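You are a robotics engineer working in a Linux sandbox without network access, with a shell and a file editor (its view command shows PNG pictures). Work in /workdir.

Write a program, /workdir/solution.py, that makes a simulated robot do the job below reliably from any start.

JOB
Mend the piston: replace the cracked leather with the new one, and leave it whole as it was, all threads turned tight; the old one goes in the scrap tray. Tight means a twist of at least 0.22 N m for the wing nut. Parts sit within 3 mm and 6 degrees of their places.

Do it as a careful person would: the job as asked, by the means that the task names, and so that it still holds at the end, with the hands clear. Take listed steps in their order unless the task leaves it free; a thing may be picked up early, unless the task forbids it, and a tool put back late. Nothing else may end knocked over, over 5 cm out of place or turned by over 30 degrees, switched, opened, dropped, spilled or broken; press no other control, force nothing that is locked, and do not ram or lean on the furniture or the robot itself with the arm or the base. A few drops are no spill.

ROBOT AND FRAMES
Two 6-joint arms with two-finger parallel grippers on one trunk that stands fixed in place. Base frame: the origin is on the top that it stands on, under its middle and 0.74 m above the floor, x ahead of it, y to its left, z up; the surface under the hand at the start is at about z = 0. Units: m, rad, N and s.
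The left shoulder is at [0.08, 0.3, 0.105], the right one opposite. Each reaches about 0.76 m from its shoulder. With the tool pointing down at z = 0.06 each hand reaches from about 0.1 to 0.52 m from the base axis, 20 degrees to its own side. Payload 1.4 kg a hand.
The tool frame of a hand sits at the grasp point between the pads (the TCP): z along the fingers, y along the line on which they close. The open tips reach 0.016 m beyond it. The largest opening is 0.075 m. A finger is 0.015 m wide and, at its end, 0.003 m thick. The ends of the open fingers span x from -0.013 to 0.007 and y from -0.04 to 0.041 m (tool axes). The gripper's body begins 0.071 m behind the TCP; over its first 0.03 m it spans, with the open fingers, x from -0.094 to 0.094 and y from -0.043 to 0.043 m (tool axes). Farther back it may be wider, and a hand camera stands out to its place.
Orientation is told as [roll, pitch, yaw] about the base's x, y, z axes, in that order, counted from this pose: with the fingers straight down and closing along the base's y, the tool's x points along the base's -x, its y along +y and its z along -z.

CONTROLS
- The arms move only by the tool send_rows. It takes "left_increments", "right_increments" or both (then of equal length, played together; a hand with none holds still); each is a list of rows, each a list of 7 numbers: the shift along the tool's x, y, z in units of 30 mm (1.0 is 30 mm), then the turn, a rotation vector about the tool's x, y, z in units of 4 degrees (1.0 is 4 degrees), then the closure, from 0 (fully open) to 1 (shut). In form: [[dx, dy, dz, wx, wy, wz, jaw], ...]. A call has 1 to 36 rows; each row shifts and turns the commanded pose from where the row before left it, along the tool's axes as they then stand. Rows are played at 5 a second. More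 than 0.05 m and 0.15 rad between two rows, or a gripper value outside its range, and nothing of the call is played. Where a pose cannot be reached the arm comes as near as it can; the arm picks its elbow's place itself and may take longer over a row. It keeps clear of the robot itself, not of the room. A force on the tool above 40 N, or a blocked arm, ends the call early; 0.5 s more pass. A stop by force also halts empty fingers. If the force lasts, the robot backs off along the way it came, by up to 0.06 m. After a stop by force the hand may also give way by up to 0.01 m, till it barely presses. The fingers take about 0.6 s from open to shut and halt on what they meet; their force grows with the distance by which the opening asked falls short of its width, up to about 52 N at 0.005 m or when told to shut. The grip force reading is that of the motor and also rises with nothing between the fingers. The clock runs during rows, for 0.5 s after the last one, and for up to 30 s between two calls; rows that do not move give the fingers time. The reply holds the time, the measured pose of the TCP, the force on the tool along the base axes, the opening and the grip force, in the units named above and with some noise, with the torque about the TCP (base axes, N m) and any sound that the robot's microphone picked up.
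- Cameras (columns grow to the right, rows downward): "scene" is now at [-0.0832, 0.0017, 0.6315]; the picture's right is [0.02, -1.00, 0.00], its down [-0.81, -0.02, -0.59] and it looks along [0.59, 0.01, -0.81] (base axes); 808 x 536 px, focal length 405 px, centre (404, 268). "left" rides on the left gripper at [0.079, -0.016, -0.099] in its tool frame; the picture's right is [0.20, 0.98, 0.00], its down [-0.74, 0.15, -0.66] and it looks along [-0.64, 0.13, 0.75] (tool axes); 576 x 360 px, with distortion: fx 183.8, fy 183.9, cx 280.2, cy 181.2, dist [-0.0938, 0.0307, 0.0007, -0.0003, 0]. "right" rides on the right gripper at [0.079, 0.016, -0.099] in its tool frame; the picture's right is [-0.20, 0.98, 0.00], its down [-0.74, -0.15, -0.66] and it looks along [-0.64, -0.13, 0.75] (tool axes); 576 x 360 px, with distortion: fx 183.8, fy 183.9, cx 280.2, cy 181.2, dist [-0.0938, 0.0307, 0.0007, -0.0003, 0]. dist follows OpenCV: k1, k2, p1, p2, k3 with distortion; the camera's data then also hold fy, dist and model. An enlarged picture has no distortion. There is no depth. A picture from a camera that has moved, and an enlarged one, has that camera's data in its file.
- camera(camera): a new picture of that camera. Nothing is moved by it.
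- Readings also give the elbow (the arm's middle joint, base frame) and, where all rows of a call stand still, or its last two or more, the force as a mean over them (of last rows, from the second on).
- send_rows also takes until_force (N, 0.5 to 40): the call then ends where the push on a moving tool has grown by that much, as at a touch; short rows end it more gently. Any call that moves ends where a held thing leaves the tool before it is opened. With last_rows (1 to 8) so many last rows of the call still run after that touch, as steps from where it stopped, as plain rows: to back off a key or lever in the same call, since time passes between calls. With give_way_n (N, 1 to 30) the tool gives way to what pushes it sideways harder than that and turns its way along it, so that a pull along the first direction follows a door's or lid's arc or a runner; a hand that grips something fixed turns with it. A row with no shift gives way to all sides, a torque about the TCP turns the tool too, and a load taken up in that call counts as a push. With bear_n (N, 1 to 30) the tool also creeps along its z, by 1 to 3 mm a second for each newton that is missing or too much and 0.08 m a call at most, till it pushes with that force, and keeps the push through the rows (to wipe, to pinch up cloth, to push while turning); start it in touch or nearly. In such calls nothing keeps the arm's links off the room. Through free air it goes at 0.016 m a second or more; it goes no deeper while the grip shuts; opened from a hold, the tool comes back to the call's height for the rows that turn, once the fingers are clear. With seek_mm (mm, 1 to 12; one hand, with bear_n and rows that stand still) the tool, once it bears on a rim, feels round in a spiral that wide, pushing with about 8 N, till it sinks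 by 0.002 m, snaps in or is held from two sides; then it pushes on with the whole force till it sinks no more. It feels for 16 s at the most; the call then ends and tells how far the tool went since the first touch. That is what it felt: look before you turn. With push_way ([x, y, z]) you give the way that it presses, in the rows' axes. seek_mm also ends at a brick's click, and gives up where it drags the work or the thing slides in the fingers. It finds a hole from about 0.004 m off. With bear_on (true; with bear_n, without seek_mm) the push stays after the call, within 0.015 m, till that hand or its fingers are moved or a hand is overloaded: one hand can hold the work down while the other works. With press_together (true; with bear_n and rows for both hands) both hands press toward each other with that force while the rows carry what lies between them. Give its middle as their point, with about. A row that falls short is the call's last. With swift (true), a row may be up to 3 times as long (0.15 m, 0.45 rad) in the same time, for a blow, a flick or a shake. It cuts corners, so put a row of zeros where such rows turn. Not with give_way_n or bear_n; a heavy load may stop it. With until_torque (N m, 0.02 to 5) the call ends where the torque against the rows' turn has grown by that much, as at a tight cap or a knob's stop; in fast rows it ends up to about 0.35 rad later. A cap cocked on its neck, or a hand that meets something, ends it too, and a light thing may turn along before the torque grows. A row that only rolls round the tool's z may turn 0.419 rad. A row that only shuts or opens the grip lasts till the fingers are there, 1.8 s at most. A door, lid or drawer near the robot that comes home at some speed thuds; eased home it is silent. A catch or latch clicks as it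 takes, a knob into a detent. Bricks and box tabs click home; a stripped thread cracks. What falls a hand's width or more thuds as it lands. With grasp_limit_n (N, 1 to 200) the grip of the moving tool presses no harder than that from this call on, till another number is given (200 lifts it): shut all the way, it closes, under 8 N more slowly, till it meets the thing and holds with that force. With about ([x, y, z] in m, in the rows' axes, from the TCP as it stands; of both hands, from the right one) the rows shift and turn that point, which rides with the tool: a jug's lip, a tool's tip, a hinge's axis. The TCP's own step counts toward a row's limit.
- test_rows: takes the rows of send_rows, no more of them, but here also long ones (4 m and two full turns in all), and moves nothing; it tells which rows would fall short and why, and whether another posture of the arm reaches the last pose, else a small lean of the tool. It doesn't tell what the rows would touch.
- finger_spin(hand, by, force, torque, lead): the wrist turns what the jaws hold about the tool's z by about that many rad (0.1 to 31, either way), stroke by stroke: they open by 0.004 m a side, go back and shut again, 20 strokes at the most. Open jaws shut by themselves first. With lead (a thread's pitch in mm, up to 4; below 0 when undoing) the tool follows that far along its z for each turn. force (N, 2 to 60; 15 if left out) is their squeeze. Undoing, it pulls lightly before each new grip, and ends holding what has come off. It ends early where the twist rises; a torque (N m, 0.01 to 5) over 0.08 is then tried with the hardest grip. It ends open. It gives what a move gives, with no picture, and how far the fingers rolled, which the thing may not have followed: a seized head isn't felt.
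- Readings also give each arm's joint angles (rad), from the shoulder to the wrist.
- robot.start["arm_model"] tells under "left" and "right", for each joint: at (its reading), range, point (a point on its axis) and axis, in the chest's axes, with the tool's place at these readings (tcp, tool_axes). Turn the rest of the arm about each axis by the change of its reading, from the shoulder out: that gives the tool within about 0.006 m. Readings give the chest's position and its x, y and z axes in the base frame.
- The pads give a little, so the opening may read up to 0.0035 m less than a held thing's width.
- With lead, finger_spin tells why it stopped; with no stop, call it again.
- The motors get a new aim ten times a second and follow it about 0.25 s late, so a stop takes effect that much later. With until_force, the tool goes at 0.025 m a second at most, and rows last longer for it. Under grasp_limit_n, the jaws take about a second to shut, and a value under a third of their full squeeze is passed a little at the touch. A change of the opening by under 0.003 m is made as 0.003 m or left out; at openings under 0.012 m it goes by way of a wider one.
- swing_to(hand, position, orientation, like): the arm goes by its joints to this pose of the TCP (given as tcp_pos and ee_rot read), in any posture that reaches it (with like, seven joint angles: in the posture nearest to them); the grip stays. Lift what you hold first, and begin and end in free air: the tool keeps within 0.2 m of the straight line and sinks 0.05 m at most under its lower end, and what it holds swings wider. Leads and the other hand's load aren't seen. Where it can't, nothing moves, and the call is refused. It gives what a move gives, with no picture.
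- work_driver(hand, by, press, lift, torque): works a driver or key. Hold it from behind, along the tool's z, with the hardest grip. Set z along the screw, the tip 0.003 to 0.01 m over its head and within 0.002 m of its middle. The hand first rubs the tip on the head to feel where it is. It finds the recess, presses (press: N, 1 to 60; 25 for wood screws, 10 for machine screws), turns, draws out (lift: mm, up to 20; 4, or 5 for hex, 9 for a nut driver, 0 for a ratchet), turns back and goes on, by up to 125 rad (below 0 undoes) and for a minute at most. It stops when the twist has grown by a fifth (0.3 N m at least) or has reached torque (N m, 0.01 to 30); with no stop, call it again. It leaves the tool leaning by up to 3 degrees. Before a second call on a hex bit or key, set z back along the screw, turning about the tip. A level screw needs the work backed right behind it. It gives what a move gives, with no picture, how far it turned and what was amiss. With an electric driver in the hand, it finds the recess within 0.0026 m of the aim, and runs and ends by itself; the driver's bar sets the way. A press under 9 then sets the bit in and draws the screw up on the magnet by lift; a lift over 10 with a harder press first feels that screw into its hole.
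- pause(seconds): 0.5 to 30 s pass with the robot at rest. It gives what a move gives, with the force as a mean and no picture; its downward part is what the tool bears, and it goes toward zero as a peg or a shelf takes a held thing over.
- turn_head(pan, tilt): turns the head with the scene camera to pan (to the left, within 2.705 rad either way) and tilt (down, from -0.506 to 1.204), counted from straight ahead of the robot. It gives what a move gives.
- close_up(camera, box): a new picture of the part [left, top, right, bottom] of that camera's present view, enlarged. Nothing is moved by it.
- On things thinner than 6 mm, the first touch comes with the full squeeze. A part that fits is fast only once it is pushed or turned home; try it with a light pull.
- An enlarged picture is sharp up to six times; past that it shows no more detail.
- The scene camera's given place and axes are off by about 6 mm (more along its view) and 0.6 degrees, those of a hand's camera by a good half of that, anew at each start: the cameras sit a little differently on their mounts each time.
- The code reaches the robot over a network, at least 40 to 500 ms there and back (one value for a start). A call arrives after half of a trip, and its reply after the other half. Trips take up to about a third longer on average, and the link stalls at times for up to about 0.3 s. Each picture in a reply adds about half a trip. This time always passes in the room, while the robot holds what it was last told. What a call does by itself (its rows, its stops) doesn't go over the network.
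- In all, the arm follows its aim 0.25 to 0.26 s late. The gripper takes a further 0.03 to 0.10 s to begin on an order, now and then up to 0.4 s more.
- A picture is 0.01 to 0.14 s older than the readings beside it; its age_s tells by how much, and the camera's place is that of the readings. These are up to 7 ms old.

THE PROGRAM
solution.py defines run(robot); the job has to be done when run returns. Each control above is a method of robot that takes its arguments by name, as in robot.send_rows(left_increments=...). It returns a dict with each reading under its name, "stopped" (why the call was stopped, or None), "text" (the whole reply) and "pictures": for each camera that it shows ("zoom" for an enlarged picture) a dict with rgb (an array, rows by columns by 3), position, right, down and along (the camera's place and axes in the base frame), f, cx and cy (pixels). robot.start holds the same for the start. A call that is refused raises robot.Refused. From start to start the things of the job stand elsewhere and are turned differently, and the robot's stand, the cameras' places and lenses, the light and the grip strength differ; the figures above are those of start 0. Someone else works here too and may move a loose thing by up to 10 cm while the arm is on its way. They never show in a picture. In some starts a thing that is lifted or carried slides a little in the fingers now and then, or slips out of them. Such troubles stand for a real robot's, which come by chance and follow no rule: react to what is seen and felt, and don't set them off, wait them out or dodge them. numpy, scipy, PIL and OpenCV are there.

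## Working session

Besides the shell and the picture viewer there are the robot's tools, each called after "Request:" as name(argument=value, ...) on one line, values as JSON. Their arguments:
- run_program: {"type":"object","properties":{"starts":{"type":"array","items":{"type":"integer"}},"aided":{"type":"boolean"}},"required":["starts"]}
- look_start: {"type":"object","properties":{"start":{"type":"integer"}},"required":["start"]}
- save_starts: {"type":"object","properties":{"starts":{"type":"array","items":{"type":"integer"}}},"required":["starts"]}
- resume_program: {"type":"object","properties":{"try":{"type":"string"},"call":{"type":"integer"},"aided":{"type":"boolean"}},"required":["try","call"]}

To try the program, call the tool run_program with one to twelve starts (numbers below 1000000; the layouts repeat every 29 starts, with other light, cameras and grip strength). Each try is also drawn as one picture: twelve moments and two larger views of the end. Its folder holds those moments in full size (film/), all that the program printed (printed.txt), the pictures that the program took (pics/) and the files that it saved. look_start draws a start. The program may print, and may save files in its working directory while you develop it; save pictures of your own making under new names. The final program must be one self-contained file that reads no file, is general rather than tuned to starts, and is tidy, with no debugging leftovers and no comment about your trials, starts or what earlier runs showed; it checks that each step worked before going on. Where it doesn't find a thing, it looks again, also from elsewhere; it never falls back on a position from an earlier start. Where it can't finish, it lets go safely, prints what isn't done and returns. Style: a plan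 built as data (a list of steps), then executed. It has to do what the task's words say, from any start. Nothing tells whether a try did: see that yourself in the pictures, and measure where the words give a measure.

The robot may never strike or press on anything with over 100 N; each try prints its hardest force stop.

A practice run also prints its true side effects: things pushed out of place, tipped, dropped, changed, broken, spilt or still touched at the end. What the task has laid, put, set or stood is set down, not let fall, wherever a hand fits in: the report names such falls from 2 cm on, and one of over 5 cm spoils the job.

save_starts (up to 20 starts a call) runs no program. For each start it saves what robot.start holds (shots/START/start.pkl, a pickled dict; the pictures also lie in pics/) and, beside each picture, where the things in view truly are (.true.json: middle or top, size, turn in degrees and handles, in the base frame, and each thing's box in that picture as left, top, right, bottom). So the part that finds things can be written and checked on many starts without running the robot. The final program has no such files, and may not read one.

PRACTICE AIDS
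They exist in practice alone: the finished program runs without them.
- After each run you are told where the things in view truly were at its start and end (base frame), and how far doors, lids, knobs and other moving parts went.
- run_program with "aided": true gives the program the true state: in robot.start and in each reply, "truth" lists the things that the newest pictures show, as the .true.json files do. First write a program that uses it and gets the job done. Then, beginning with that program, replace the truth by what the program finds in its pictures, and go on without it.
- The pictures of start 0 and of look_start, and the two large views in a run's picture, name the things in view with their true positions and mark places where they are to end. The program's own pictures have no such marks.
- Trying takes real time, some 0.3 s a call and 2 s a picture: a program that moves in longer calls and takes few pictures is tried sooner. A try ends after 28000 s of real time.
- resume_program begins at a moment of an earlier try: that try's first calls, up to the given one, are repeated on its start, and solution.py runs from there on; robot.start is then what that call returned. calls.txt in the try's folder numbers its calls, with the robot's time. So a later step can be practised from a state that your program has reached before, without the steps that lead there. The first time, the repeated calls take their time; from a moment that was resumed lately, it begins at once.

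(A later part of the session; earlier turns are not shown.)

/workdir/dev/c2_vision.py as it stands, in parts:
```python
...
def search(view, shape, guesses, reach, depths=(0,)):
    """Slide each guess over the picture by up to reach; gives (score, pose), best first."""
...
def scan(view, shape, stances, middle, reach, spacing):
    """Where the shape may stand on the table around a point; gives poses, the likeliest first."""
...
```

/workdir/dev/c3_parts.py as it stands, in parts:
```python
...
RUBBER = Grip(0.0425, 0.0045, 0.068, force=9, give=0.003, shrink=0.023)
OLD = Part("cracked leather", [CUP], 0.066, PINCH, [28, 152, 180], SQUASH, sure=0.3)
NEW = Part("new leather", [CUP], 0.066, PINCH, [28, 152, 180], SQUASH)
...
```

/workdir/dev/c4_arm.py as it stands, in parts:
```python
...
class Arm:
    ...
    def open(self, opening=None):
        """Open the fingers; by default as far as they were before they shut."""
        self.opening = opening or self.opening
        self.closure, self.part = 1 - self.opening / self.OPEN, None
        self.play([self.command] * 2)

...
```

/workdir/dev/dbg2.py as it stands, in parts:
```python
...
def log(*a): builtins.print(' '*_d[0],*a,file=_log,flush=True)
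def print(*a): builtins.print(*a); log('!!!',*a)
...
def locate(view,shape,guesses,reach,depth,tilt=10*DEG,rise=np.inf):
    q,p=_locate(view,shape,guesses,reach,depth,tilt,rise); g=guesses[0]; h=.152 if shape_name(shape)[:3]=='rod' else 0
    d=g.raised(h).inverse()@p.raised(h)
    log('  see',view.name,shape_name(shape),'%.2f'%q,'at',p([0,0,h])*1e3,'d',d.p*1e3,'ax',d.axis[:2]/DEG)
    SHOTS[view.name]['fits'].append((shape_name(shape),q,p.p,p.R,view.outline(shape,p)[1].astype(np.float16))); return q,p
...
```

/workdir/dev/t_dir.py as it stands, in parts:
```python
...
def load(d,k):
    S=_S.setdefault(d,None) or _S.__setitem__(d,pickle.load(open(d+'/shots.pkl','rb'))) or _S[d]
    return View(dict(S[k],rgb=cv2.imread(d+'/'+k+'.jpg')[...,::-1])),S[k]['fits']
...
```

```bash
cd /workdir/dev; sed -n 1,330p c6_job.py
```

```text
# ---------------------------------------------------------------- the job

class Job(Bench):
    """The steps. Each sets out from what is known at the time, so it can be tried again after a mishap."""
    STROKE = np.array([-70, 110]) * DEG     # the rolls of the hand between which the nut is undone; mirrored to do it up
    TIGHT = 0.38                            # N m on the nut, beyond what the running wrist shows

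    def __init__(self, robot):
        super().__init__(robot)
        self.main = self.helper = None
        self.joined = True      # the cracked leather still clings to the seat
        self.sightings = []     # where the rod appears at various rolls of the hand

    # ---- getting ready

    def survey(self):
        for pose in scan(self.head.whole, LEAFLET.shape, LEAFLET.stances, (0.45, 0), (0.15, 0.42), 0.06)[:1]:
            self.places[LEAFLET] = grounded(self.head.whole, pose, Pose(R=pose.R))
        rod = Pose(self.find(self.piston).p)
        _, plate = locate(self.head.zoom(rod(VISE.points), 0.03), VISE.shape, [rod @ stance for stance in VISE.stances], 0.004, 0, 0.001)
        self.rod = Pose(rod.p, swing(plate.axis, Z) @ plate.R)
        self.main, self.helper = sorted(self.arms, key=lambda arm: apart(arm.base, self.rod.p))
        for arm in self.arms:
            self.retire(arm)
            self.calibrate(arm)
        self.place_of(TRAY)
        self.place_of(NEW)

    def calibrate(self, arm):
        """Find where the hand camera really sits, from its view of the open fingers."""
        share, pose = locate(arm.zoom(arm.pose(FINGERS.points), 0.012), FINGERS.shape, [arm.pose], 0.012, 0.012, tilt=0.001)
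        if share > FINGERS.sure:
            arm.mount_error = arm.mount_error + arm.pose.R.T @ (arm.pose(TIP) - pose(TIP))

    # ---- parts and the table

    def locate_held(self, arm, view, part, guess):
        """Fit a held part to the picture; it may have swung about the line between the fingertips."""
        fit = locate(view, part.shape, [guess], 0.008, 0.008)
        if fit[0] < 0.7:
            swung = [guess.turned(rotation(arm.pose.R[:, 1] * turn * DEG), arm.pose(TIP)) for turn in range(-66, 67, 12)]
            other = locate(view, part.shape, swung, 0.008, 0.008)
            if other[0] > fit[0] + 0.08:
                return other
        return fit

    def see_held(self, arm, view=None):
        """Measure how the part sits in the fingers; a leather that is gripped across is out of shape there."""
        arm.square = False
        if arm.part is OLD or arm.part is NEW and arm.gap > 0.008:
            return
        guess = arm.pose @ arm.held
        view = view or arm.zoom(guess(arm.part.points), 0.012)
        share, pose = self.locate_held(arm, view, arm.part, guess)
        if arm.part is PAIR:
            bare = self.locate_held(arm, view, SEAT, guess.raised(SEAT.seat - PAIR.seat))
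            if bare[0] > max(share + 0.2, SURE):
                (share, pose), arm.part = bare, SEAT
                self.note_parted()
        if share < arm.part.sure:
            raise Trouble(f"the {arm.part.name} is not seen in the hand")
        grip = arm.part.grip
        arm.held = arm.pose.inverse() @ pose.shifted((view.camera.p - pose.p) * grip.shrink)
        arm.square = angle(hand_axes(0, grip.tilt) @ arm.held.axis, Z) < 15 * DEG and arm.gap < grip.width + 0.008

    def note_parted(self):
        self.joined = False
        self.hints[OLD] = self.hints[SEAT] = self.hints[PAIR]

    def seize(self, arm, part, pose, grip):
        arm.shut(grip)
        held = arm.pose.inverse() @ pose
        if part.shape.round:
            held.R = swing(np.sign(held.axis[2]) * Z, held.axis) @ (np.eye(3) if held.axis[2] > 0 else TOOL_DOWN)
        arm.part, arm.held, arm.square = part, held, False
        self.places.pop(part, None)
        self.hints[part] = pose.p

    def pick_up(self, arm, part, kind, least=Bench.SCANT):
        """Take a part off the table; tells whether the arm has a way to."""
        pose, heading = self.place_of(part), None
        spins = [spun(turn) for turn in range(-24, 25, 12)] if part is NUT else [Pose()]
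        for hover, reach in ((0.04, 0.03), (0.008, 0.012)):
            way, _ = self.best_grip(arm, part, pose, kind, heading, least)
            if way is None:
                return False
            grip, heading = way
            if arm.opening != grip.opening or arm.gap < grip.opening - 0.004:
                arm.open(grip.opening)
            goal = gripping(part.handle(pose), grip, heading)
            self.travel(arm, goal.shifted(Z * (pose(part.points)[:, 2].max() + hover - goal(TIP)[2])))
            pose = self.confirm(arm, part, reach, part.stances if reach > 0.02 else spins)
        for _ in range(3):
            arm.move(gripping(part.handle(pose), grip, heading), free=True)
            pose = self.confirm(arm, part, 0.006)
            if norm(gripping(part.handle(pose), grip, heading)(TIP) - arm.pose(TIP)) < 0.002:
                break
        self.seize(arm, part, pose, grip)
        arm.move(arm.pose.shifted(Z * 0.035))
        self.see_held(arm)
        return True

    def lower(self, arm, goal):
        """Go down toward the goal and beyond till the hand stops sinking; gives the pose that it then presses toward."""
        heights = []
        for height in np.arange(0.018, -0.035, -0.003):
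            arm.move(goal.shifted(Z * height))
            heights.append(arm.pose.p[2])
            if len(heights) > 2 and heights[-3] - heights[-1] < 0.0025:
                break
        return goal.shifted(Z * height)

    def set_down(self, arm, goal, opening=None):
        """Lower the held part till it rests on something, let go and see where it is."""
        part = arm.part
        self.lower(arm, goal)
        arm.relax()
        pose = self.places[part] = arm.pose @ arm.held
        if part is OLD:
            arm.move(arm.pose.shifted(Z * 0.004))   # else the opening fingers drag the tray along
        arm.open(opening)
        arm.move(arm.pose.shifted(Z * (np.ptp(pose(part.points)[:, 2]) + 0.025)), step=0.01)
        with suppress(Trouble):
            self.confirm(arm, part, 0.015)
        self.place_of(part)

    def park(self, arm, taker):
        goal = self.free_spot(arm, taker)
        spot = arm.part.base(goal @ arm.held)
        self.travel(arm, goal.shifted(Z * 0.035))
        with suppress(Trouble):
            self.see_held(arm)
        self.set_down(arm, min(arm.resting(spot), key=lambda pose: norm(pose.R - goal.R)))

    def rescue(self, part, taker):
        """Move a part that lies badly to a free spot, and turn it upright as far as one move can."""
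        stands = upright(self.places[part])
        grips = [part.grip if stands else part.fallen_grip]
        if part is NUT or abs(self.places[part].axis[2]) < 0.8:
            grips += [replace(grips[0], width=0.03, give=0.026, opening=0.072, turn=turn * DEG) for turn in (90, 30, -30, 60, -60)]
        tilts = (20, 0, Arm.LEAN, -20, -Arm.LEAN) if stands else (Arm.LEAN, 20, 0, -20, -Arm.LEAN)
        for grip, least, tilt, arm in product(grips, (self.SCANT, -0.002), tilts, (taker, taker.other)):
            if self.pick_up(arm, part, replace(grip, tilt=tilt * DEG), least):
                return self.park(arm, taker)
        if self.in_tray(part) or not any(self.rake(arm, part) for arm in (taker, taker.other)):
            self.forget(part)
            raise Wedged(f"the {part.name} is out of reach")

    def rake(self, arm, part):
        """Press the shut fingertips on a part that they cannot get around and draw it into the open; tells whether the arm can."""
        pose = self.places[part]
        obstacles = self.hurdles(arm, part, pose)
        pulls = [rotation(Z * way * DEG) @ X * 0.045 for way in range(0, 360, 30)]
        pulls.sort(key=lambda pull: -clearance(balls([part.base(pose) + pull], 0), obstacles))

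        def stroke(way):
            pull, behind, lean, heading = way
            R = rotation(unit(np.cross(Z, pull)) * lean * DEG) @ hand_axes(heading)
            top = Pose(np.r_[(part.base(pose) - pull * behind)[:2], pose(part.points)[:, 2].max()] - R @ TIP, R)
            return [top.shifted(pull / 2 + Z * 0.03), top, top.shifted(pull)]

        way, _ = self.choose(arm, product(pulls[:3], (0.2, 0), (45, 30), headings(arm.bearing(pose.p), 90)), stroke, 0, obstacles, least=0)
        if way is None:
            return False
        arm.open(0.001)
        for reach in (0.03, 0.012):
            self.travel(arm, stroke(way)[0])
            pose = self.confirm(arm, part, reach)
        pull, pressed = way[0], self.lower(arm, stroke(way)[1])
        self.places[part] = pose.shifted(pull)
        arm.move(pressed, pressed.shifted(pull), pressed.shifted(pull + Z * 0.045))
        self.confirm(arm, part, 0.04)
        return True

    def fetch(self, arm, part):
        """Get a part squarely into this hand, from wherever it is."""
        for _ in range(8):
            if arm.part is part and (part is OLD or arm.square) or part is PAIR and not self.joined:
                return
            if arm.other.part is part:
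                self.park(arm.other, arm)
            elif arm.part:
                self.park(arm, self.main)
            elif self.on_rod(part):
                self.lift_off(part)
            else:
                stands = upright(self.place_of(part))
                if not ((stands or part is OLD) and self.pick_up(arm, part, part.grip if stands else part.fallen_grip)):
                    self.rescue(part, arm)
        raise Trouble(f"the {part.name} cannot be got into the hand")

    # ---- parts and the rod

    def see_rod(self, reach=0.006, tilt=2 * DEG, view=None):
        view = view or self.main.zoom(self.rod(self.piston.points), reach)
        share, rod = locate(view, self.piston.shape, [self.rod], reach, reach, tilt)
        if share < self.piston.sure:
            raise Trouble("the piston is not where it was expected")
        self.rod = rod

    def see_both(self, tilt=0.3 * DEG, reach=0.006):
        """Measure the held part and the rod in one picture; gives the part's foot in the rod's frame."""
        arm = self.main
        view = arm.zoom(np.vstack([self.rod(self.piston.points), (arm.pose @ arm.held)(arm.part.points)]), 0.006)
        self.see_held(arm, view)
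        if not arm.square:
            raise Trouble(f"the {arm.part.name} has tipped in the fingers")
        view.covers = [(arm.part.shape, arm.pose @ arm.held)]
        self.see_rod(reach, tilt, view)
        return self.foot()

    def foot(self):
        return self.rod.inverse()(self.main.pose(self.main.held.p))

    def see_on_rod(self, part, heights, stances=(Pose(),)):
        """Measure the rod, and a part on it at one of the heights, in one picture; gives the part's pose."""
        def guesses():
            return [self.rod.raised(height) @ stance for height in heights for stance in stances]

        below = piston_with(*[other for other in self.stack if other is not part])
        view = self.main.zoom(np.vstack([self.rod(below.points)] + [guess(part.points) for guess in guesses()]), 0.01)
        self.see_rod(0.012, 1 * DEG, view)
        share, pose = locate(view, part.shape, guesses(), 0.004, 0.003 * part.shape.round, 3 * DEG)
        if share < SURE:
            self.stack, self.hints[part] = [other for other in self.stack if other is not part], self.rod.p
            raise Trouble(f"the {part.name} is not seen on the rod")
        view.covers = [(part.shape, pose)]
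        share, rod = refine([view], below.shape, self.rod, 0.5 * DEG)
        if share > below.sure:
            self.rod = rod
        return pose

    def height_of(self, pose):
        return float(self.rod.inverse()(pose.p)[2])

    def over_rod(self, heading=None):
        """Bring the empty hand over the rod and measure it."""
        arm = self.main
        heading = arm.bearing(self.rod.p) if heading is None else heading
        top = ROD_TOP + (0.045 if NUT in self.stack else 0.025)
        self.travel(arm, arm.within_reach(gripping(self.rod.raised(top), COLLAR.grip, heading)))
        self.see_rod(0.03 if not self.sightings else 0.012, 5 * DEG)

    def on_rod(self, part):
        """Whether the part is on the rod; one that was lost near it is looked for there."""
        if part not in self.stack and part not in self.places and apart(self.hints[part], self.rod.p) < 0.06 and not self.main.part:
            with suppress(Trouble):
                self.over_rod()
                self.see_on_rod(part, THREAD if part is NUT else [part.seat], part.stances)
                self.stack.append(part)
        return part in self.stack

    def heading_at_rod(self, part, poses):
        """A heading for sliding the part along the rod."""
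        arm = self.main
        heading, _ = self.choose(arm, headings(arm.bearing(self.rod.p), 75), lambda heading: [
            poses(self.rod.raised(height), heading) for height in (part.seat, ROD_TOP + 0.005)], part.grip.opening, self.obstacles(self.piston))
        if heading is None:
            raise Trouble("the rod is out of reach")
        return heading

    def lift_off(self, part):
        """Take the uppermost part off the rod."""
        arm, grip = self.main, part.grip
        if part is NUT:
            return self.unscrew()
        heading = self.heading_at_rod(part, lambda pose, heading: gripping(pose, grip, heading))
        arm.open(grip.opening)
        self.over_rod(heading)
        clear = gripping(self.rod.raised(ROD_TOP + 0.005), grip, heading)
        for lift in (0.006, 0, 0):
            arm.move(gripping(self.rod.raised(part.seat + lift), grip, heading), step=0.01, free=True)
            self.see_rod()
            if norm(gripping(self.rod.raised(part.seat), grip, heading)(TIP) - arm.pose(TIP)) < 0.0015:
                break
        with suppress(Trouble):
            arm.shut(grip)
        if arm.gap > grip.width + grip.give:    # the fingertips have caught the part below
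            arm.open()
            arm.move(arm.pose.shifted(self.rod.axis * 0.002))
        self.seize(arm, part, self.rod.raised(part.seat), grip)
        self.stack.remove(part)
        arm.move(clear, arm.within_reach(clear.shifted(self.rod.axis * 0.02)))
        self.see_held(arm)

    def align(self, heading):
        """Bring the held part over the rod, and measure both."""
        arm = self.main
        self.hints[arm.part] = self.rod.p
        self.travel(arm, arm.within_reach(arm.placing(self.rod.raised(ROD_TOP + 0.03), heading)))
        self.see_both(3 * DEG, 0.012)

    def touch_down(self, heading, beyond, depth, radius):
        """Aim the held part's hole at the rod's tip, or that far beyond it, and lower it by the depth.

        If it stays on the tip, it feels round in a spiral. Gives whether it sank."""
        arm, offset = self.main, rotation(Z * heading) @ X * beyond

        def over(height):
            return arm.placing(self.rod.raised(ROD_TOP + height).shifted(offset), heading)

        for _ in range(5):
            arm.move(over(0.01), over(0.004), step=0.003, free=True)    # from above, so that the joints lag as they will
            if norm((self.see_both() - offset @ self.rod.R)[:2]) < 0.0009:
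                break
        goal = over(-depth)
        arm.move(goal, step=0.002)
        if self.foot()[2] > ROD_TOP - 0.004:
            spiral = [rotation(self.rod.axis * k * 36 * DEG) @ self.rod.R[:, 0] * radius * min(1, k / 14) for k in range(1, 21)]
            arm.move(*[goal.shifted(across) for across in spiral], goal)
        return self.foot()[2] < ROD_TOP - 0.004

    def enter(self, heading):
        """Get the rod's tip into the held part's hole; gives the height of the part's foot."""
        arm = self.main
        for beyond in np.array([0, 1.5, -1.5, 3, -3]) * MM:
            if self.touch_down(heading, beyond, 0.007, 0.002) and self.see_both()[2] < ROD_TOP:
                arm.move(arm.placing(self.rod.raised(ROD_TOP - 0.016), heading), step=0.002)
                foot = self.see_both(0.5 * DEG)
                if foot[2] < ROD_TOP - 0.011 and norm(foot[:2]) < 0.005:
                    return foot[2]
            arm.move(arm.pose.shifted(self.rod.axis * (ROD_TOP + 0.01 - self.foot()[2])))
        raise Trouble(f"the {arm.part.name} did not go onto the rod")

    def fit(self, part):
        """Put a part on the rod and slide it down to its place."""
        arm = self.main
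        if self.on_rod(part):
            return
        self.fetch(arm, part)
```

```bash
cd /workdir/dev; sed -n 331,660p c6_job.py
```

```text
        heading = self.heading_at_rod(part, arm.placing)
        self.align(heading)
        height = self.enter(heading)
        for stage in np.linspace(height, part.seat - 0.003, int((height - part.seat) / 0.03) + 2)[1:]:
            arm.move(arm.placing(self.rod.raised(stage), heading))
            height = self.see_both(1 * DEG)[2]
            if height > max(stage, part.seat) + 0.006:
                raise Trouble(f"the {part.name} is stuck on the rod")
        arm.relax()
        arm.open()
        self.back_off(arm)
        self.stack.append(part)
        self.over_rod(heading)
        if abs(self.height_of(self.see_on_rod(part, [part.seat])) - part.seat) > 0.004:
            raise Trouble(f"the {part.name} does not sit at its place")

    # ---- the wing nut

    def wrench(self, roll, foot):
        """The pose of the upright hand around the nut, at a roll from the arm's own direction."""
        rolls = np.array([seen for seen, _ in self.sightings])
        tips = np.array([rod([0, 0, ROD_TOP]) for _, rod in self.sightings])
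        terms = np.c_[rolls * 0 + 1, np.cos(rolls), np.sin(rolls)]
        tip = [1, np.cos(roll), np.sin(roll)] @ np.linalg.solve(terms.T @ terms + np.diag([0, 0.01, 0.01]), terms.T @ tips)
        axis = self.sightings[0][1].axis
        return self.main.within_reach(Pose(tip + axis * (foot + 0.012 - ROD_TOP), hand_axes(self.main.bearing(tips[0]) + roll, 0, axis)))

    def roll(self, start, end, foot, lead=0.0):
        rolls = np.linspace(start, end, int(abs(end - start) / 0.135) + 2)[1:]
        self.main.move(*[self.wrench(roll, foot + lead * (roll - start) / (2 * np.pi)) for roll in rolls], step=0.01, free=not lead)

    def surround_nut(self, foot, stroke):
        """Lower the open hand around the nut, and learn where the rod appears as it rolls to the stroke's start.

        Gives the height of the nut's foot."""
        arm = self.main
        arm.open(arm.OPEN)
        self.over_rod()
        self.sightings, roll = [(0.0, self.rod)], 0.0
        arm.move(self.wrench(roll, foot), free=True)
        for goal in (0.0, *stroke[::-1]):
            self.roll(roll, goal, foot)
            foot = self.height_of(self.see_on_rod(NUT, THREAD, NUT.stances))
            self.sightings, roll = (self.sightings if goal else []) + [(goal, self.rod)], goal
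        return foot

    def grasp_nut(self, here, start, foot):
        """Roll the open hand to the start of a stroke and grip the nut along its wings; gives roll and foot."""
        arm = self.main
        self.roll(here, start, foot)
        nut = self.see_on_rod(NUT, [foot], NUT.stances)
        self.sightings.append((start, self.rod))
        middle = np.sign(start) * (self.STROKE[1] - np.pi / 2)
        roll = middle + wrap(np.arctan2(nut.R[1, 0], nut.R[0, 0]) - arm.bearing(self.rod.p) - middle, np.pi)
        foot = self.height_of(nut)
        self.roll(start, roll, foot)
        arm.shut(NUT.grip)
        return roll, foot

    def comes_free(self):
        """Pull lightly on the gripped nut; gives its pose if it comes."""
        arm = self.main
        with suppress(Stopped):
            arm.move(arm.within_reach(arm.pose.shifted(self.rod.axis * 0.012)), step=0.003)
        along = Pose(R=self.rod.R.T @ arm.pose.R @ TOOL_DOWN)
        along.R = swing(along.axis, Z) @ along.R
        nut = self.see_on_rod(NUT, ROD_TOP + np.array([-1, 5, 11]) * MM, [along @ spun(turn) for turn in range(-24, 25, 12)])
        if self.height_of(nut) > ROD_TOP + 0.0015:
            return nut
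        with suppress(Stopped):
            arm.relax()
        return None

    def unscrew(self):
        arm, (start, end) = self.main, self.STROKE
        foot = self.surround_nut(NUT.seat, self.STROKE)
        for stroke in range(24):
            roll, foot = self.grasp_nut(end if stroke else start, start, foot)
            self.roll(roll, end, foot, PITCH)
            nut = self.comes_free() if foot > ROD_TOP - 0.0035 else None
            if nut:
                self.stack.remove(NUT)
                arm.part, arm.held, self.hints[NUT] = NUT, arm.pose.inverse() @ nut, nut.p
                return self.back_off(arm)
            arm.open()
        raise Trouble("the wing nut does not come off")

    def start_nut(self):
        """Set the nut on the rod's tip and turn it till the thread holds it."""
        arm = self.main
        if self.on_rod(NUT):
            return
        self.fetch(arm, NUT)
        turns = arm.bearing(self.rod.p) + np.linspace(45, -45, 13) * DEG
        self.align(turns[0])
        self.touch_down(turns[0], 0, 0.004, 0.0035)
        for third in np.split(turns[1:], 3):
            self.see_both()
            arm.move(*[arm.placing(self.rod.raised(ROD_TOP - 0.003), heading) for heading in third])
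        if self.comes_free():
            raise Trouble("the wing nut did not take the thread")
        arm.open(arm.OPEN)
        self.stack.append(NUT)
        self.back_off(arm)

    def tighten(self):
        """Run the nut down stroke by stroke, feeling the twist, till it is tight."""
        arm, (start, end) = self.main, -self.STROKE
        self.start_nut()
        here, foot = start, self.surround_nut(ROD_TOP - 0.001, -self.STROKE)
        running, snug = [0.07], 0
        for stroke in range(22):
            if stroke == 4 and foot > ROD_TOP - 0.0022:
                self.unscrew()
                raise Trouble("the wing nut does not run down the thread")
            here, foot = self.grasp_nut(here, start, foot)
            twist = 0.0
            while here > end + 1e-6 and twist < self.TIGHT:
                step = (2 if snug else 6 if foot < NUT.seat + 0.0025 else 60) * DEG
                goal = max(here - step, end)
                self.roll(here, goal, foot, PITCH)
                here, foot = goal, foot + PITCH * (goal - here) / (2 * np.pi)
                twist = arm.torque @ self.rod.axis - np.median(running)
                snug = 8 if twist > 0.11 else max(snug - 1, 0)
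                if step > 10 * DEG:
                    running.append(arm.torque @ self.rod.axis)
            arm.open()
            if twist >= self.TIGHT:
                self.back_off(arm)
                self.over_rod()
                if abs(self.height_of(self.see_on_rod(NUT, [foot], NUT.stances)) - NUT.seat) > 0.004:
                    raise Trouble("the wing nut is tight before it is down")
                return
        raise Trouble("the wing nut does not get tight")

    # ---- the cracked leather

    def meeting(self, take):
        """Where the seat is held out, lying level, for the other hand at this heading; and the holder's heading."""
        holder, helper = self.main, self.helper

        def holding(heading):
            return [holder.placing(frame, heading)]

        def taking(heading):
            return [gripping(OLD.flipped(frame).raised(back), PULL, heading) for back in (0, 0.07)]

        best = self.SCANT, None
        for place in sorted((spot + Z * z for spot in grid((0.28, 0), (0.08, 0.12), 0.04) for z in (0.14, 0.18, 0.22, 0.26)),
                            key=lambda place: place[2] + apart(place, np.array([0.28, 0, 0]))):
            frame = Pose(place, swing(Z, Y * holder.outward))
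            hold, room = self.choose(holder, np.array([0, 45, 90]) * DEG * holder.outward, holding, holder.gap, floor=0.01)
            if room > best[0]:
                room = min(room, self.choose(helper, [take], taking, helper.OPEN, floor=0.01)[1])
                if room > best[0]:
                    best = room, (frame, hold, take)
            if best[0] == self.AMPLE:
                break
        return best[1]

    def draw_off(self, facing):
        """Tug at the gripped leather till it gives way and squashes, then draw it off in a lighter grip."""
        helper = self.helper
        for back in np.arange(0.002, 0.025, 0.002):
            if helper.gap < PULL.width:
                break
            with suppress(Stopped):
                helper.move(facing(back))
        with suppress(Trouble):
            helper.shut(SQUASH)
        for _ in range(2):
            with suppress(Stopped):
                helper.move(facing(0.035), step=0.002)

    def strip(self):
        """Lift the seat off with the cracked leather, and pull that off it with the other hand.

        Where there is room, that hand has one finger under the leather."""
        holder, helper = self.main, self.helper
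        try:
            self.fetch(holder, PAIR)
        except Missing:
            self.note_parted()
        if not self.joined:
            return
        meeting = self.meeting(0.0) or self.meeting(45 * DEG * helper.outward)
        if not meeting:
            raise Trouble("no room for both hands to meet")
        frame, hold, take = meeting
        self.travel(holder, holder.placing(frame, hold))
        self.see_held(holder)
        pose = holder.pose @ holder.held

        def facing(back):
            return gripping(OLD.flipped(pose).raised(back), PULL, take)

        helper.open(PULL.opening)
        self.go(helper, facing(0.07))
        try:
            pose = self.see(helper, PAIR, pose, 0.035)
            for force in (PULL.force, 45, 45):
                for back in (0.025, 0):
                    helper.move(facing(back), free=True)
                    with suppress(Trouble):
                        pose = self.see(helper, PAIR, pose, 0.009)
                helper.move(facing(0), free=True)
                self.seize(helper, OLD, pose, replace(PULL, force=force))
                self.draw_off(facing)
                self.see_held(holder)
                if not self.joined:
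                    self.hints[OLD] = pose.p
                    return
                helper.open()
            raise Trouble("the cracked leather does not come off the seat")
        finally:
            helper.move(facing(0.07), step=0.01)

    def scrap(self):
        """Lay the cracked leather in the tray."""
        arm = min(self.arms, key=lambda each: apart(each.base, self.place_of(TRAY).p))
        try:
            self.fetch(arm, OLD)
        except Wedged:
            if self.in_tray(OLD):
                return
            raise
        opening = min(arm.opening, 0.064)
        for hover, reach in ((0.09, 0.035), (0.045, 0.012)):
            tray = self.places[TRAY]
            across = np.arctan2(tray.R[1, 1], tray.R[0, 1])
            heading, _ = self.choose(arm, sorted(headings(arm.bearing(tray.p), 90), key=lambda way: abs(np.sin(way - across))),
                                     lambda heading: [arm.placing(Pose(tray.p + Z * lift), heading) for lift in (TRAY_FLOOR, hover)], opening,
                                     self.obstacles(TRAY))
            if heading is None:
                self.park(arm, arm)
                raise Trouble("the scrap tray is out of reach in this grip")
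            self.travel(arm, arm.placing(Pose(tray.p + Z * hover), heading))
            tray = self.confirm(arm, TRAY, reach, [spun(turn) for turn in (-8, 0, 8)])
        self.set_down(arm, arm.placing(Pose(tray.p + Z * TRAY_FLOOR), heading), opening)
        with suppress(Trouble):
            self.confirm(arm, TRAY, 0.02)
        if not self.in_tray(OLD):
            raise Trouble("the cracked leather is not in the tray")

    # ---- the rest

    def set_aside(self, part):
        if self.on_rod(part):
            self.lift_off(part)
        if self.main.part:
            self.park(self.main, self.main)
        self.place_of(part)

    def at_rod(self, arm):
        tip = arm.pose(TIP)
        return self.rod is not None and apart(tip, self.rod([0, 0, tip[2]])) < 0.045

    def pinches_rod(self, arm):
        """Whether the fingers have lost their part and closed on the bare rod instead."""
        return self.at_rod(arm) and arm.gap < ROD_GAP < arm.part.grip.width and NEW.seat < self.height_of(Pose(arm.pose(TIP))) < ROD_TOP + 0.005

    def back_off(self, arm):
        """Rise straight out of whatever the hand is in."""
        at_rod = self.at_rod(arm)
        rise = (ROD_TOP + 0.028 + (arm.part.grip.tips if arm.part else 0) if at_rod else 0.05) - arm.pose(TIP)[2]
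        if rise > 0.003:
            arm.move(arm.within_reach(arm.pose.shifted((self.rod.axis if at_rod else Z) * rise)), step=0.008)

    def recover(self):
        """After a mishap, note what has left the hands and bring them into free air."""
        for arm in self.arms:
            if arm.part:
                with suppress(Stopped):
                    arm.play([arm.command] * 3)
            if arm.part and self.pinches_rod(arm):
                self.hints[arm.part], arm.part = self.rod.p, None
            if not arm.part and arm.gap < arm.opening - 0.004:
                arm.open()
            self.back_off(arm)

    def withdraw(self):
        """Set down what the hands still hold, and take them aside."""
        for arm in self.arms:
            if arm.part:
                self.park(arm, arm)
            self.retire(arm)


PLAN = [
    ("find the things", Job.survey),
    ("unscrew the wing nut and set it aside", Job.set_aside, NUT),
    ("set the collar aside", Job.set_aside, COLLAR),
    ("set the valve weight aside", Job.set_aside, WEIGHT),
    ("set the valve disc aside", Job.set_aside, DISC),
    ("pull the cracked leather off the valve seat", Job.strip),
    ("set the valve seat aside", Job.set_aside, SEAT),
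    ("put the cracked leather in the scrap tray", Job.scrap),
    ("fit the new leather", Job.fit, NEW),
    ("fit the valve seat", Job.fit, SEAT),
    ("fit the valve disc", Job.fit, DISC),
    ("fit the valve weight", Job.fit, WEIGHT),
    ("fit the collar", Job.fit, COLLAR),
    ("start the wing nut on its thread", Job.start_nut),
    ("turn the wing nut tight", Job.tighten),
    ("take the hands clear", Job.withdraw),
]
ATTEMPTS = 8


def run(robot):
    job = Job(robot)
    for index, (words, action, *arguments) in enumerate(PLAN):
        for _ in range(ATTEMPTS):
            try:
                action(job, *arguments)
                break
            except (Trouble, robot.Refused) as trouble:
                print(f"While trying to {words}: {trouble}.")
                with suppress(Trouble, robot.Refused):
                    job.recover()
        else:
            with suppress(Trouble, robot.Refused):
                job.withdraw()
            print("Not done: " + "; ".join(step[0] for step in PLAN[index:]) + ".")
            return
    print("The piston is mended.")
```

```bash
cd /workdir/dev; cat h2.py; cat resume.py; python3 - <<'E'
import pickle,numpy as np
np.set_printoptions(precision=3,suppress=True)
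rows=pickle.load(open('/tmp/rows.pkl','rb'))
for r in rows:
    if r[2]=='old': print(r[0],r[1],'%.2f %.2f %.2f'%r[3:6],np.array(r[6]))
E
```

```text
_whole=run
CASES={2339:([],{NEW:(.155,.144),SEAT:(.241,.391),DISC:(.398,.243),WEIGHT:(.207,.035),COLLAR:(.246,-.039),NUT:(.298,.301)},(.293,-.107,172),{OLD:(.32,-.17)},[7]),
 1760:([NEW],{DISC:(.278,.378),WEIGHT:(.219,.021),NUT:(.322,.277),COLLAR:(.194,.316)},(.37,-.1,90),{SEAT:(.2,-.2)},[9]),
 943:([NEW,SEAT,DISC],{COLLAR:(.259,.286)},(.284,-.094,90),{WEIGHT:(.33,.204),NUT:(.47,.3)},[11,12,13])}
def run(robot):
    resumed(robot); stack,places,tray,hints,steps=CASES[min(CASES,key=lambda t:abs(t-robot.start['t']))]
    def setup(job):
        job.main,job.helper=job.arms
        for pose in scan(job.head.whole, LEAFLET.shape, LEAFLET.stances, (0.45, 0), (0.15, 0.42), 0.06)[:1]:
            job.places[LEAFLET] = grounded(job.head.whole, pose, Pose(R=pose.R))
        job.rod=Pose((.29,.15,0)); job.stack=stack; job.joined=False
        for t,p in places.items(): job.places[t]=Pose((*p,0)); job.hints[t]=np.array([*p,0])
        job.places[TRAY]=Pose((*tray[:2],0),rotation(Z*tray[2]*DEG))
        for t,p in hints.items(): job.hints[t]=np.array([*p,0])
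        for a in job.arms: a.open(.075); job.calibrate(a)
    PLAN[:]=[('setup',setup)]+[PLAN[k] for k in steps]+PLAN[-1:]; _whole(robot)

def resumed(robot):
    st=dict(robot.pause(seconds=.5)); st['arm_model']={'left': {'at': [0.00855, 0.43197, 0.00017, 1.31388, 1.41424, 1.56434, 0.0096], 'range': [[-2.58309, 3.01942], [-1.53589, 2.05949], [0.0, 0.0], [0.03491, 3.05433], [-1.53589, 1.53589], [0.03491, 3.10669], [-2.05949, 2.05949]], 'point': [[0.06, 0.3, -0.0409], [0.08, 0.2998, 0.0], [0.08, 0.2998, 0.0], [0.1905, 0.2989, 0.2398], [0.4422, 0.2967, 0.2562], [0.4803, 0.2964, 0.1815], [0.4402, 0.2965, 0.1469]], 'axis': [[0.0, 0.0, -1.0], [0.0085, 1.0, 0.0], [0.0, 0.0, 0.0], [0.0085, 1.0, 0.0], [0.0085, 1.0, 0.0], [0.9998, -0.0085, -0.0185], [0.0186, 0.0063, 0.9998]], 'slides': [False, False, False, False, False, False, False], 'tcp': [0.3938, 0.2957, 0.0167], 'tool_axes': [[-0.9998, -0.001, 0.0186], [-0.0011, 1.0, -0.0062], [-0.0186, -0.0063, -0.9998]]}, 'right': {'at': [0.00768, 0.44436, 0.0, 1.28491, 1.42855, 1.56382, 0.01414], 'range': [[-2.58309, 3.01942], [-1.53589, 2.05949], [0.0, 0.0], [0.03491, 3.05433], [-1.53589, 1.53589], [0.03491, 3.10669], [-2.05949, 2.05949]], 'point': [[0.06, -0.3, -0.0409], [0.08, -0.2998, 0.0], [0.08, -0.2998, 0.0], [0.1935, -0.2989, 0.2384], [0.4449, -0.297, 0.259], [0.4832, -0.2967, 0.1844], [0.4431, -0.2968, 0.1497]], 'axis': [[0.0, 0.0, 1.0], [-0.0077, 1.0, 0.0], [0.0, 0.0, 0.0], [-0.0077, 1.0, 0.0], [-0.0077, 1.0, 0.0], [-0.9998, -0.0077, 0.0162], [-0.0163, 0.0069, -0.9998]], 'slides': [False, False, False, False, False, False, False], 'tcp': [0.397, -0.2956, 0.0195], 'tool_axes': [[-0.9998, 0.0064, 0.0163], [0.0065, 1.0, 0.0068], [-0.0163, 0.0069, -0.9998]]}}
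    st['pictures']={c:robot.camera(camera=c)['pictures'][c] for c in ('left','right','scene')}
    robot.start=st
def sync(a,pose):
    r=a.robot.swing_to(hand=a.side,position=[float(v) for v in pose.p],orientation=[float(v) for v in Rotation.from_matrix(pose.R@TOOL_DOWN).as_euler('xyz')])
    a.read(r); a.command=pose; show(a,'sync',pose)
048_start227 073 0.76 0.69 0.63 [ 0.364 -0.14   0.004]
048_start227 074 0.77 0.70 0.64 [ 0.364 -0.14   0.004]
048_start227 075 0.41 0.34 0.33 [ 0.361 -0.142  0.025]
048_start227 076 0.50 0.44 0.42 [ 0.358 -0.142  0.03 ]
049_start211 091 0.75 0.69 0.41 [ 0.125 -0.267  0.004]
053_start211 002 0.82 0.77 0.73 [ 0.12  -0.278  0.003]
053_start211 003 0.57 0.51 0.50 [ 0.113 -0.269  0.041]
054_start211 002 0.82 0.77 0.73 [ 0.12  -0.278  0.003]
054_start211 003 0.57 0.48 0.47 [ 0.113 -0.269  0.041]
055_start231 071 0.71 0.62 0.57 [ 0.386 -0.314  0.   ]
055_start231 072 0.47 0.39 0.37 [ 0.38  -0.314  0.025]
055_start231 073 0.50 0.41 0.39 [ 0.38  -0.314  0.025]
055_start233 071 0.80 0.72 0.64 [ 0.366 -0.199  0.002]
055_start233 072 0.46 0.42 0.40 [ 0.377 -0.199  0.003]
055_start233 073 0.54 0.49 0.45 [ 0.359 -0.2    0.027]
055_start233 074 0.81 0.74 0.67 [ 0.366 -0.199  0.002]
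055_start235 074 0.77 0.73 0.61 [ 0.289 -0.245  0.002]
055_start235 155 0.42 0.35 0.25 [ 0.274 -0.051 -0.058]
055_start235 245 0.40 0.30 0.22 [ 0.281 -0.056 -0.066]
055_start235 246 0.45 0.37 0.44 [ 0.251 -0.033 -0.026]
055_start235 310 0.41 0.32 0.23 [ 0.274 -0.051 -0.06 ]
055_start235 311 0.40 0.35 0.38 [ 0.253 -0.033 -0.03 ]
055_start235 398 0.41 0.40 0.34 [ 0.248 -0.03  -0.024]
055_start235 399 0.42 0.39 0.29 [ 0.284 -0.061 -0.071]
055_start235 589 0.45 0.41 0.40 [ 0.251 -0.032 -0.026]
055_start236 236 0.57 0.50 0.49 [0.322 0.003 0.004]
055_start236 237 0.51 0.49 0.48 [0.307 0.002 0.011]
055_start237 077 0.53 0.44 0.40 [ 0.249 -0.197  0.016]
055_start237 079 0.42 0.32 0.29 [ 0.243 -0.197  0.008]
055_start238 108 0.74 0.68 0.55 [ 0.368 -0.266  0.008]
055_start238 109 0.45 0.37 0.33 [ 0.359 -0.265  0.033]
058_start235 010 0.41 0.34 0.31 [ 0.314 -0.15   0.017]
058_start235 012 0.41 0.33 0.30 [ 0.306 -0.149  0.026]
058_start235 015 0.40 0.35 0.32 [ 0.312 -0.15   0.019]
058_start235 035 0.47 0.39 0.23 [0.455 0.427 0.014]
058_start235 036 0.40 0.39 0.21 [0.46  0.454 0.009]
058_start235 045 0.46 0.41 0.30 [0.49  0.359 0.   ]
058_start235 047 0.44 0.41 0.25 [0.485 0.355 0.001]
058_start235 062 0.45 0.40 0.31 [ 0.491  0.359 -0.   ]
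058_start235 064 0.40 0.36 0.24 [ 0.492  0.387 -0.01 ]
058_start235 065 0.43 0.40 0.23 [0.484 0.355 0.002]
058_start235 076 0.40 0.36 0.33 [ 0.314 -0.15   0.017]
058_start235 078 0.42 0.35 0.34 [ 0.311 -0.151  0.019]
058_start235 083 0.40 0.33 0.30 [ 0.313 -0.15   0.017]
058_start235 085 0.40 0.35 0.32 [ 0.313 -0.149  0.015]
058_start235 086 0.40 0.33 0.30 [ 0.307 -0.15   0.025]
058_start235 098 0.59 0.03 0.01 [0.434 0.252 0.042]
058_start235 099 0.59 0.03 0.01 [0.432 0.242 0.044]
058_start235 100 0.66 0.06 0.01 [0.423 0.23  0.033]
058_start235 101 0.57 0.07 0.01 [0.468 0.248 0.022]
058_start235 128 0.40 0.31 0.28 [ 0.307 -0.149  0.025]
058_start235 138 0.69 0.44 0.09 [0.427 0.112 0.059]
058_start235 139 0.45 0.24 0.06 [0.433 0.103 0.037]
058_start235 152 0.40 0.36 0.34 [ 0.313 -0.15   0.018]
058_start235 154 0.41 0.36 0.35 [ 0.312 -0.151  0.017]
058_start235 155 0.41 0.33 0.31 [ 0.307 -0.15   0.024]
058_start235 162 0.47 0.39 0.29 [ 0.491  0.36  -0.001]
058_start235 164 0.44 0.39 0.25 [ 0.488  0.357 -0.002]
058_start235 169 0.41 0.36 0.35 [ 0.311 -0.151  0.018]
058_start235 178 0.69 0.51 0.10 [0.43  0.113 0.057]
058_start235 179 0.46 0.30 0.07 [0.436 0.103 0.036]
058_start235 180 0.58 0.52 0.11 [0.449 0.115 0.045]
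058_start235 198 0.40 0.31 0.28 [ 0.305 -0.149  0.027]
058_start235 199 0.44 0.35 0.34 [ 0.31 -0.15  0.02]
058_start235 213 0.41 0.33 0.30 [ 0.306 -0.149  0.025]
058_start235 215 0.40 0.36 0.33 [ 0.313 -0.15   0.019]
058_start235 216 0.42 0.37 0.36 [ 0.31  -0.15   0.019]
058_start235 236 0.48 0.42 0.30 [ 0.492  0.36  -0.002]
058_start235 238 0.44 0.39 0.23 [0.484 0.355 0.002]
058_start235 251 0.69 0.15 0.03 [ 0.194 -0.114  0.038]
058_start235 252 0.70 0.25 0.04 [ 0.222 -0.098  0.015]
058_start235 254 0.41 0.36 0.10 [ 0.302  0.117 -0.026]
```

```bash
cd /workdir/dev; cat dbg2.py | head -60; for d in ../runs/04[5-9]*; do grep -h "see .* piston" $d/log.txt 2>/dev/null | head -1; done | awk '{for(i=1;i<=NF;i++) if($i=="piston") print $(i+1)}' | sort -n | tr '\n' ' '
```

```text
# ======== development only
import builtins, pickle, time, traceback, functools
np.set_printoptions(precision=1,suppress=True,linewidth=200)
_log=open('log.txt','w'); SHOTS={}; _n=[0]; _t0=time.time(); _d=[0]; _last={}; _views=[]
def log(*a): builtins.print(' '*_d[0],*a,file=_log,flush=True)
def print(*a): builtins.print(*a); log('!!!',*a)
def fmt(v):
    if isinstance(v,Arm): return v.side
    if isinstance(v,Thing): return v.name
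    if isinstance(v,Pose): return 'P%s'%(v.p*1e3).round().astype(int)
    if isinstance(v,np.ndarray): return str((v*1e3).round(1))
    if isinstance(v,float): return '%.4g'%v
    if isinstance(v,tuple): return '('+','.join(fmt(x) for x in v)+')'
    if isinstance(v,(int,bool,type(None))): return str(v)
    return '.'
def trace(cls,names,ret=False):
    for name in names.split():
        def make(f,name):
            @functools.wraps(f)
            def g(self,*a,**k):
                log('>',name,*[fmt(x) for x in a],'t=%.0f/%.0f'%(_last.get('t',0),time.time()-_t0)); _d[0]+=1
                try: r=f(self,*a,**k)
                finally: _d[0]-=1
                if ret: log('<',name,fmt(r))
                return r
            return g
        setattr(cls,name,make(getattr(cls,name),name))
trace(Job,'survey rake draw_off pick_up set_down park rescue enter lift_off align touch_down fit surround_nut unscrew start_nut tighten strip scrap set_aside recover withdraw go')
trace(Job,'find grasp_nut comes_free free_spot meeting',True)
PLAN=[(w,getattr(Job,f.__name__),*a) for w,f,*a in PLAN]
_read=Arm.read
def read(self,reply):
    _read(self,reply); _last.update(reply); self.reply=reply
    extra=[l for l in reply['text'].split('\n') if not l.startswith(('t:','left_','right_','chest','head','left joints','right joints','stops so far'))]
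    if extra and any(extra) and self.side=='left': log('   TEXT',*[e[:200] for e in extra])
Arm.read=read
_follow=Arm.follow
def follow(self,path,free=False):
    _follow(self,path,free); g=self.forward(path[-1])[0]
    log('  mv',self.side[0],len(path),fmt(g),'err',(self.pose(TIP)-g(TIP))*1e3,'%.1f'%(norm(rotvec(g.R.T@self.pose.R))/DEG),'F',np.array(self.reply[self.side+'_contact_force']),'Tz %.2f'%self.torque[2],'gap %.1f'%(self.gap*1e3),'sl %.2f'%min(self.slack(j) for j in path[::3]),*(['B',(self.bias*1e3).round().astype(int),(self.friction*1e3).round().astype(int)] if free else []))
Arm.follow=follow
_shut=Arm.shut
def shut(self,grip):
    try: _shut(self,grip)
    finally: log('  shut gap %.1f'%(self.gap*1e3),self.reply[self.side+'_gripper_force'])
Arm.shut=shut
_zoom=Camera.zoom
def zoom(self,points,margin):
    v=_zoom(self,points,margin); v.name='%03d'%_n[0]; _n[0]+=1; v.fits=[]
    cv2.imwrite(v.name+'.jpg',v.rgb[...,::-1],[1,93])
    SHOTS[v.name]=dict(position=v.camera.p,right=v.camera.R[:,0],down=v.camera.R[:,1],along=v.camera.R[:,2],f=v.f,cx=v.centre[0]+.5,cy=v.centre[1]+.5,dist=list(v.dist),fits=[])
    return v
Camera.zoom=zoom
def shape_name(s):
    for t in (OLD,NEW,SEAT,PAIR,DISC,WEIGHT,COLLAR,NUT,TRAY,FINGERS,VISE):
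        if s is t.shape or s is getattr(t,'gripped',0): return t.name.split()[-1] if t not in (OLD,NEW,PAIR) else {OLD:'old',NEW:'new',PAIR:'pair'}[t]
    return 'rod%d'%len(s.profiles)
_locate=locate
```

```bash
cd /workdir/dev; python3 - <<'E'
import glob,re
best={}
for f in sorted(glob.glob('/workdir/runs/04[5-9]*/log.txt')):
    cur=None
    for l in open(f):
        m=re.search(r'> find (.*?) t=',l)
        if m: cur=m[1]; top=0
        m=re.search(r'see (\d+) (\w+) ([\d.]+) at',l)
        if cur and m: top=max(top,float(m[3]))
        if '< find' in l and cur: best.setdefault(cur,[]).append(top); cur=None
for k,v in best.items(): print(k,len(v),sorted(v)[:8])
E
```

```text
piston 38 [0.8, 0.82, 0.82, 0.82, 0.83, 0.83, 0.83, 0.83]
scrap tray 43 [0.66, 0.69, 0.69, 0.7, 0.72, 0.72, 0.73, 0.73]
new leather 38 [0.82, 0.83, 0.84, 0.84, 0.85, 0.85, 0.85, 0.85]
collar 2 [0.87, 0.88]
valve disc 4 [0.71, 0.71, 0.88, 0.9]
wing nut 11 [0.64, 0.69, 0.76, 0.76, 0.77, 0.78, 0.8, 0.81]
valve seat 1 [0.93]
valve weight 2 [0.85, 0.9]
cracked leather 2 [0.75, 0.77]
```

```bash
cd /workdir/dev; cat t_lean.py; grep -n "scan\|see 0[01][0-9] " ../runs/058_start235/log.txt | head -30
```

```text
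from t_dir import *
d='/workdir/runs/058_start235'; out=[]
for k in ('005','010'):
    v,f=load(d,k); mid=Pose(f[0][2],f[0][3])(Z*.0075)
    res=[]
    for fall in (20,30,40,50,140,152):
        gs=[spun(t)@Pose(R=rotation(X*fall*DEG)) for t in range(0,360,20)]; gs=[g.shifted(mid-g(Z*.0075)) for g in gs]
        for s,p in search(v,OLD.shape,gs,.015,(-.01,0,.01,.02,.03))[:4]:
            q,pp=refine([v],OLD.shape,p); res.append((q,s,fall,pp))
    res.sort(key=lambda r:-r[0])
    for q,s,fall,pp in res[:3]: print(k,'%.2f %.2f'%(q,s),fall,(pp(Z*.0075)*1e3).round(),pp.axis)
    im=v.rgb.copy()
    for u in v.outline(OLD.shape,res[0][3])[1].astype(int): im[u[1],u[0]]=(0,255,0)
    out.append(cv2.resize(im,(500,330)) if k=='005' else cv2.resize(im[130:350,280:613],(500,330)))
cv2.imwrite('/tmp/m.png',np.hstack(out)[...,::-1])
1:   see 000 fingers 0.85 at [251.1 388.1 156.9] d [ 3.9 -0.9  1.7] ax [0. 0.]
2:   see 001 fingers 0.83 at [ 247.6 -388.   156.6] d [1.8 3.  5.7] ax [0. 0.]
9:     see 003 old 0.29 at [ 289.3 -157.8   11.1] d [-4.3 -5.7 -2.9] ax [ 0.4 -0.6]
10:     see 004 old 0.31 at [ 290.2 -157.5    9.4] d [-5.2 -4.1 -3.5] ax [0.4 1.7]
11:     see 005 old 0.28 at [ 284.6 -152.1   30.4] d [ 1.5 -1.   1.3] ax [-0.6 -0.3]
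12:     see 006 old 0.26 at [ 298.5 -150.5    0.2] d [-16.5  -7.  -10.6] ax [ 0.8 -1.4]
15:     see 010 old 0.41 at [ 313.6 -150.5   17. ] d [-0.2  0.2 -0.7] ax [-0.6 -0.4]
16:     see 011 old 0.35 at [ 314.2 -150.7   13. ] d [ 0.8 -0.7  7.4] ax [ 1.6 -3.1]
17:     see 012 old 0.41 at [ 305.8 -149.2   26.1] d [ 1.5 -0.4 -5.1] ax [-3.9  2.7]
18:     see 013 old 0.38 at [ 311.7 -149.3   21. ] d [-0.9 -0.3 -9.8] ax [-0.8  0.2]
19:     see 015 old 0.40 at [ 312.4 -149.7   18.9] d [-0.6 -0.1 -2.2] ax [-0.2  0.4]
20:     see 016 old 0.38 at [ 317.8 -150.5    7.9] d [ 1.7 -0.  10.2] ax [-7.4 -0.8]
21:     see 017 old 0.36 at [ 322.4 -150.     0.9] d [ 0.8  3.5 -5.3] ax [ 2.6 -5.5]
22:     see 018 old 0.38 at [ 315.4 -149.5   12.2] d [ 2.3 -1.2  4.3] ax [2.7 1.3]
```

```bash
cd /workdir/dev; sed -i 's/\[28, 152, 180\]/[38, 145, 180]/' c3_parts.py; cat > t_lean2.py <<'E'
from t_dir import *
import time
d='/workdir/runs/058_start235'
for k,mid,reach,sp in (('002',(.32,-.17),(.12,.12),.04),('007',(.28,0),(.21,.48),.06),('009',(.28,0),(.21,.48),.06),('014',(.32,-.1),(.12,.12),.06)):
    v,f=load(d,k); t=time.time()
    g=scan(v,OLD.shape,OLD.stances+OLD.fallen,mid,reach,sp)
    print(k,v.camera.p,'%.1fs'%(time.time()-t))
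    c,_=load(d,'010')
    for p in g[:4]:
        q,pp=locate(c,OLD.shape,[p],.012,.02); print('   ',(p.p*1e3).round(),p.axis,'%.2f'%q,pp.axis)
E
python3 t_lean2.py
```

```text
002 [ 0.15 -0.24  0.23] 11.9s
    [ 348. -120.   -7.] [ 0.74 -0.02  0.67] 0.47 [ 0.77 -0.09  0.63]
    [ 283. -153.   33.] [ 0.2  -0.52 -0.83] 0.30 [ 0.2  -0.46 -0.87]
    [ 293. -155.    5.] [-0.14  0.55  0.82] 0.22 [-0.08  0.45  0.89]
    [ 284. -145.   32.] [ 0.54  0.1  -0.84] 0.36 [ 0.52 -0.11 -0.85]
007 [-0.08  0.01  0.64] 24.3s
    [163. 146.   1.] [-0.01  0.01  1.  ] 0.00 [-0.01  0.01  1.  ]
    [171. 151.  -5.] [ 0.05  0.02 -1.  ] 0.00 [ 0.05  0.02 -1.  ]
    [171. 151. -17.] [ 0.45  0.25 -0.85] 0.00 [ 0.45  0.25 -0.85]
    [165. 148.  -0.] [ 0.55  0.08 -0.83] 0.00 [ 0.55  0.08 -0.83]
009 [-0.08  0.01  0.64] 10.1s
    [ 303. -151.   26.] [0.09 0.67 0.74] 0.82 [0.09 0.67 0.73]
    [ 311. -148.   20.] [ 0.58 -0.12 -0.81] 0.39 [ 0.51 -0.21 -0.83]
    [ 317. -143.   19.] [ 0.04 -0.58 -0.81] 0.45 [ 0.02 -0.66 -0.75]
    [ 313. -151.   16.] [ 0.6   0.06 -0.8 ] 0.42 [ 0.61  0.05 -0.79]
014 [-0.08  0.01  0.64] 3.5s
    [ 303. -151.   26.] [0.09 0.67 0.74] 0.82 [0.09 0.67 0.73]
    [ 310. -148.   21.] [ 0.58 -0.11 -0.8 ] 0.39 [ 0.51 -0.22 -0.83]
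    [ 314. -143.   22.] [ 0.   -0.58 -0.82] 0.45 [-0.01 -0.65 -0.76]
    [ 312. -151.   17.] [ 0.6   0.06 -0.8 ] 0.42 [ 0.61  0.06 -0.79]
```

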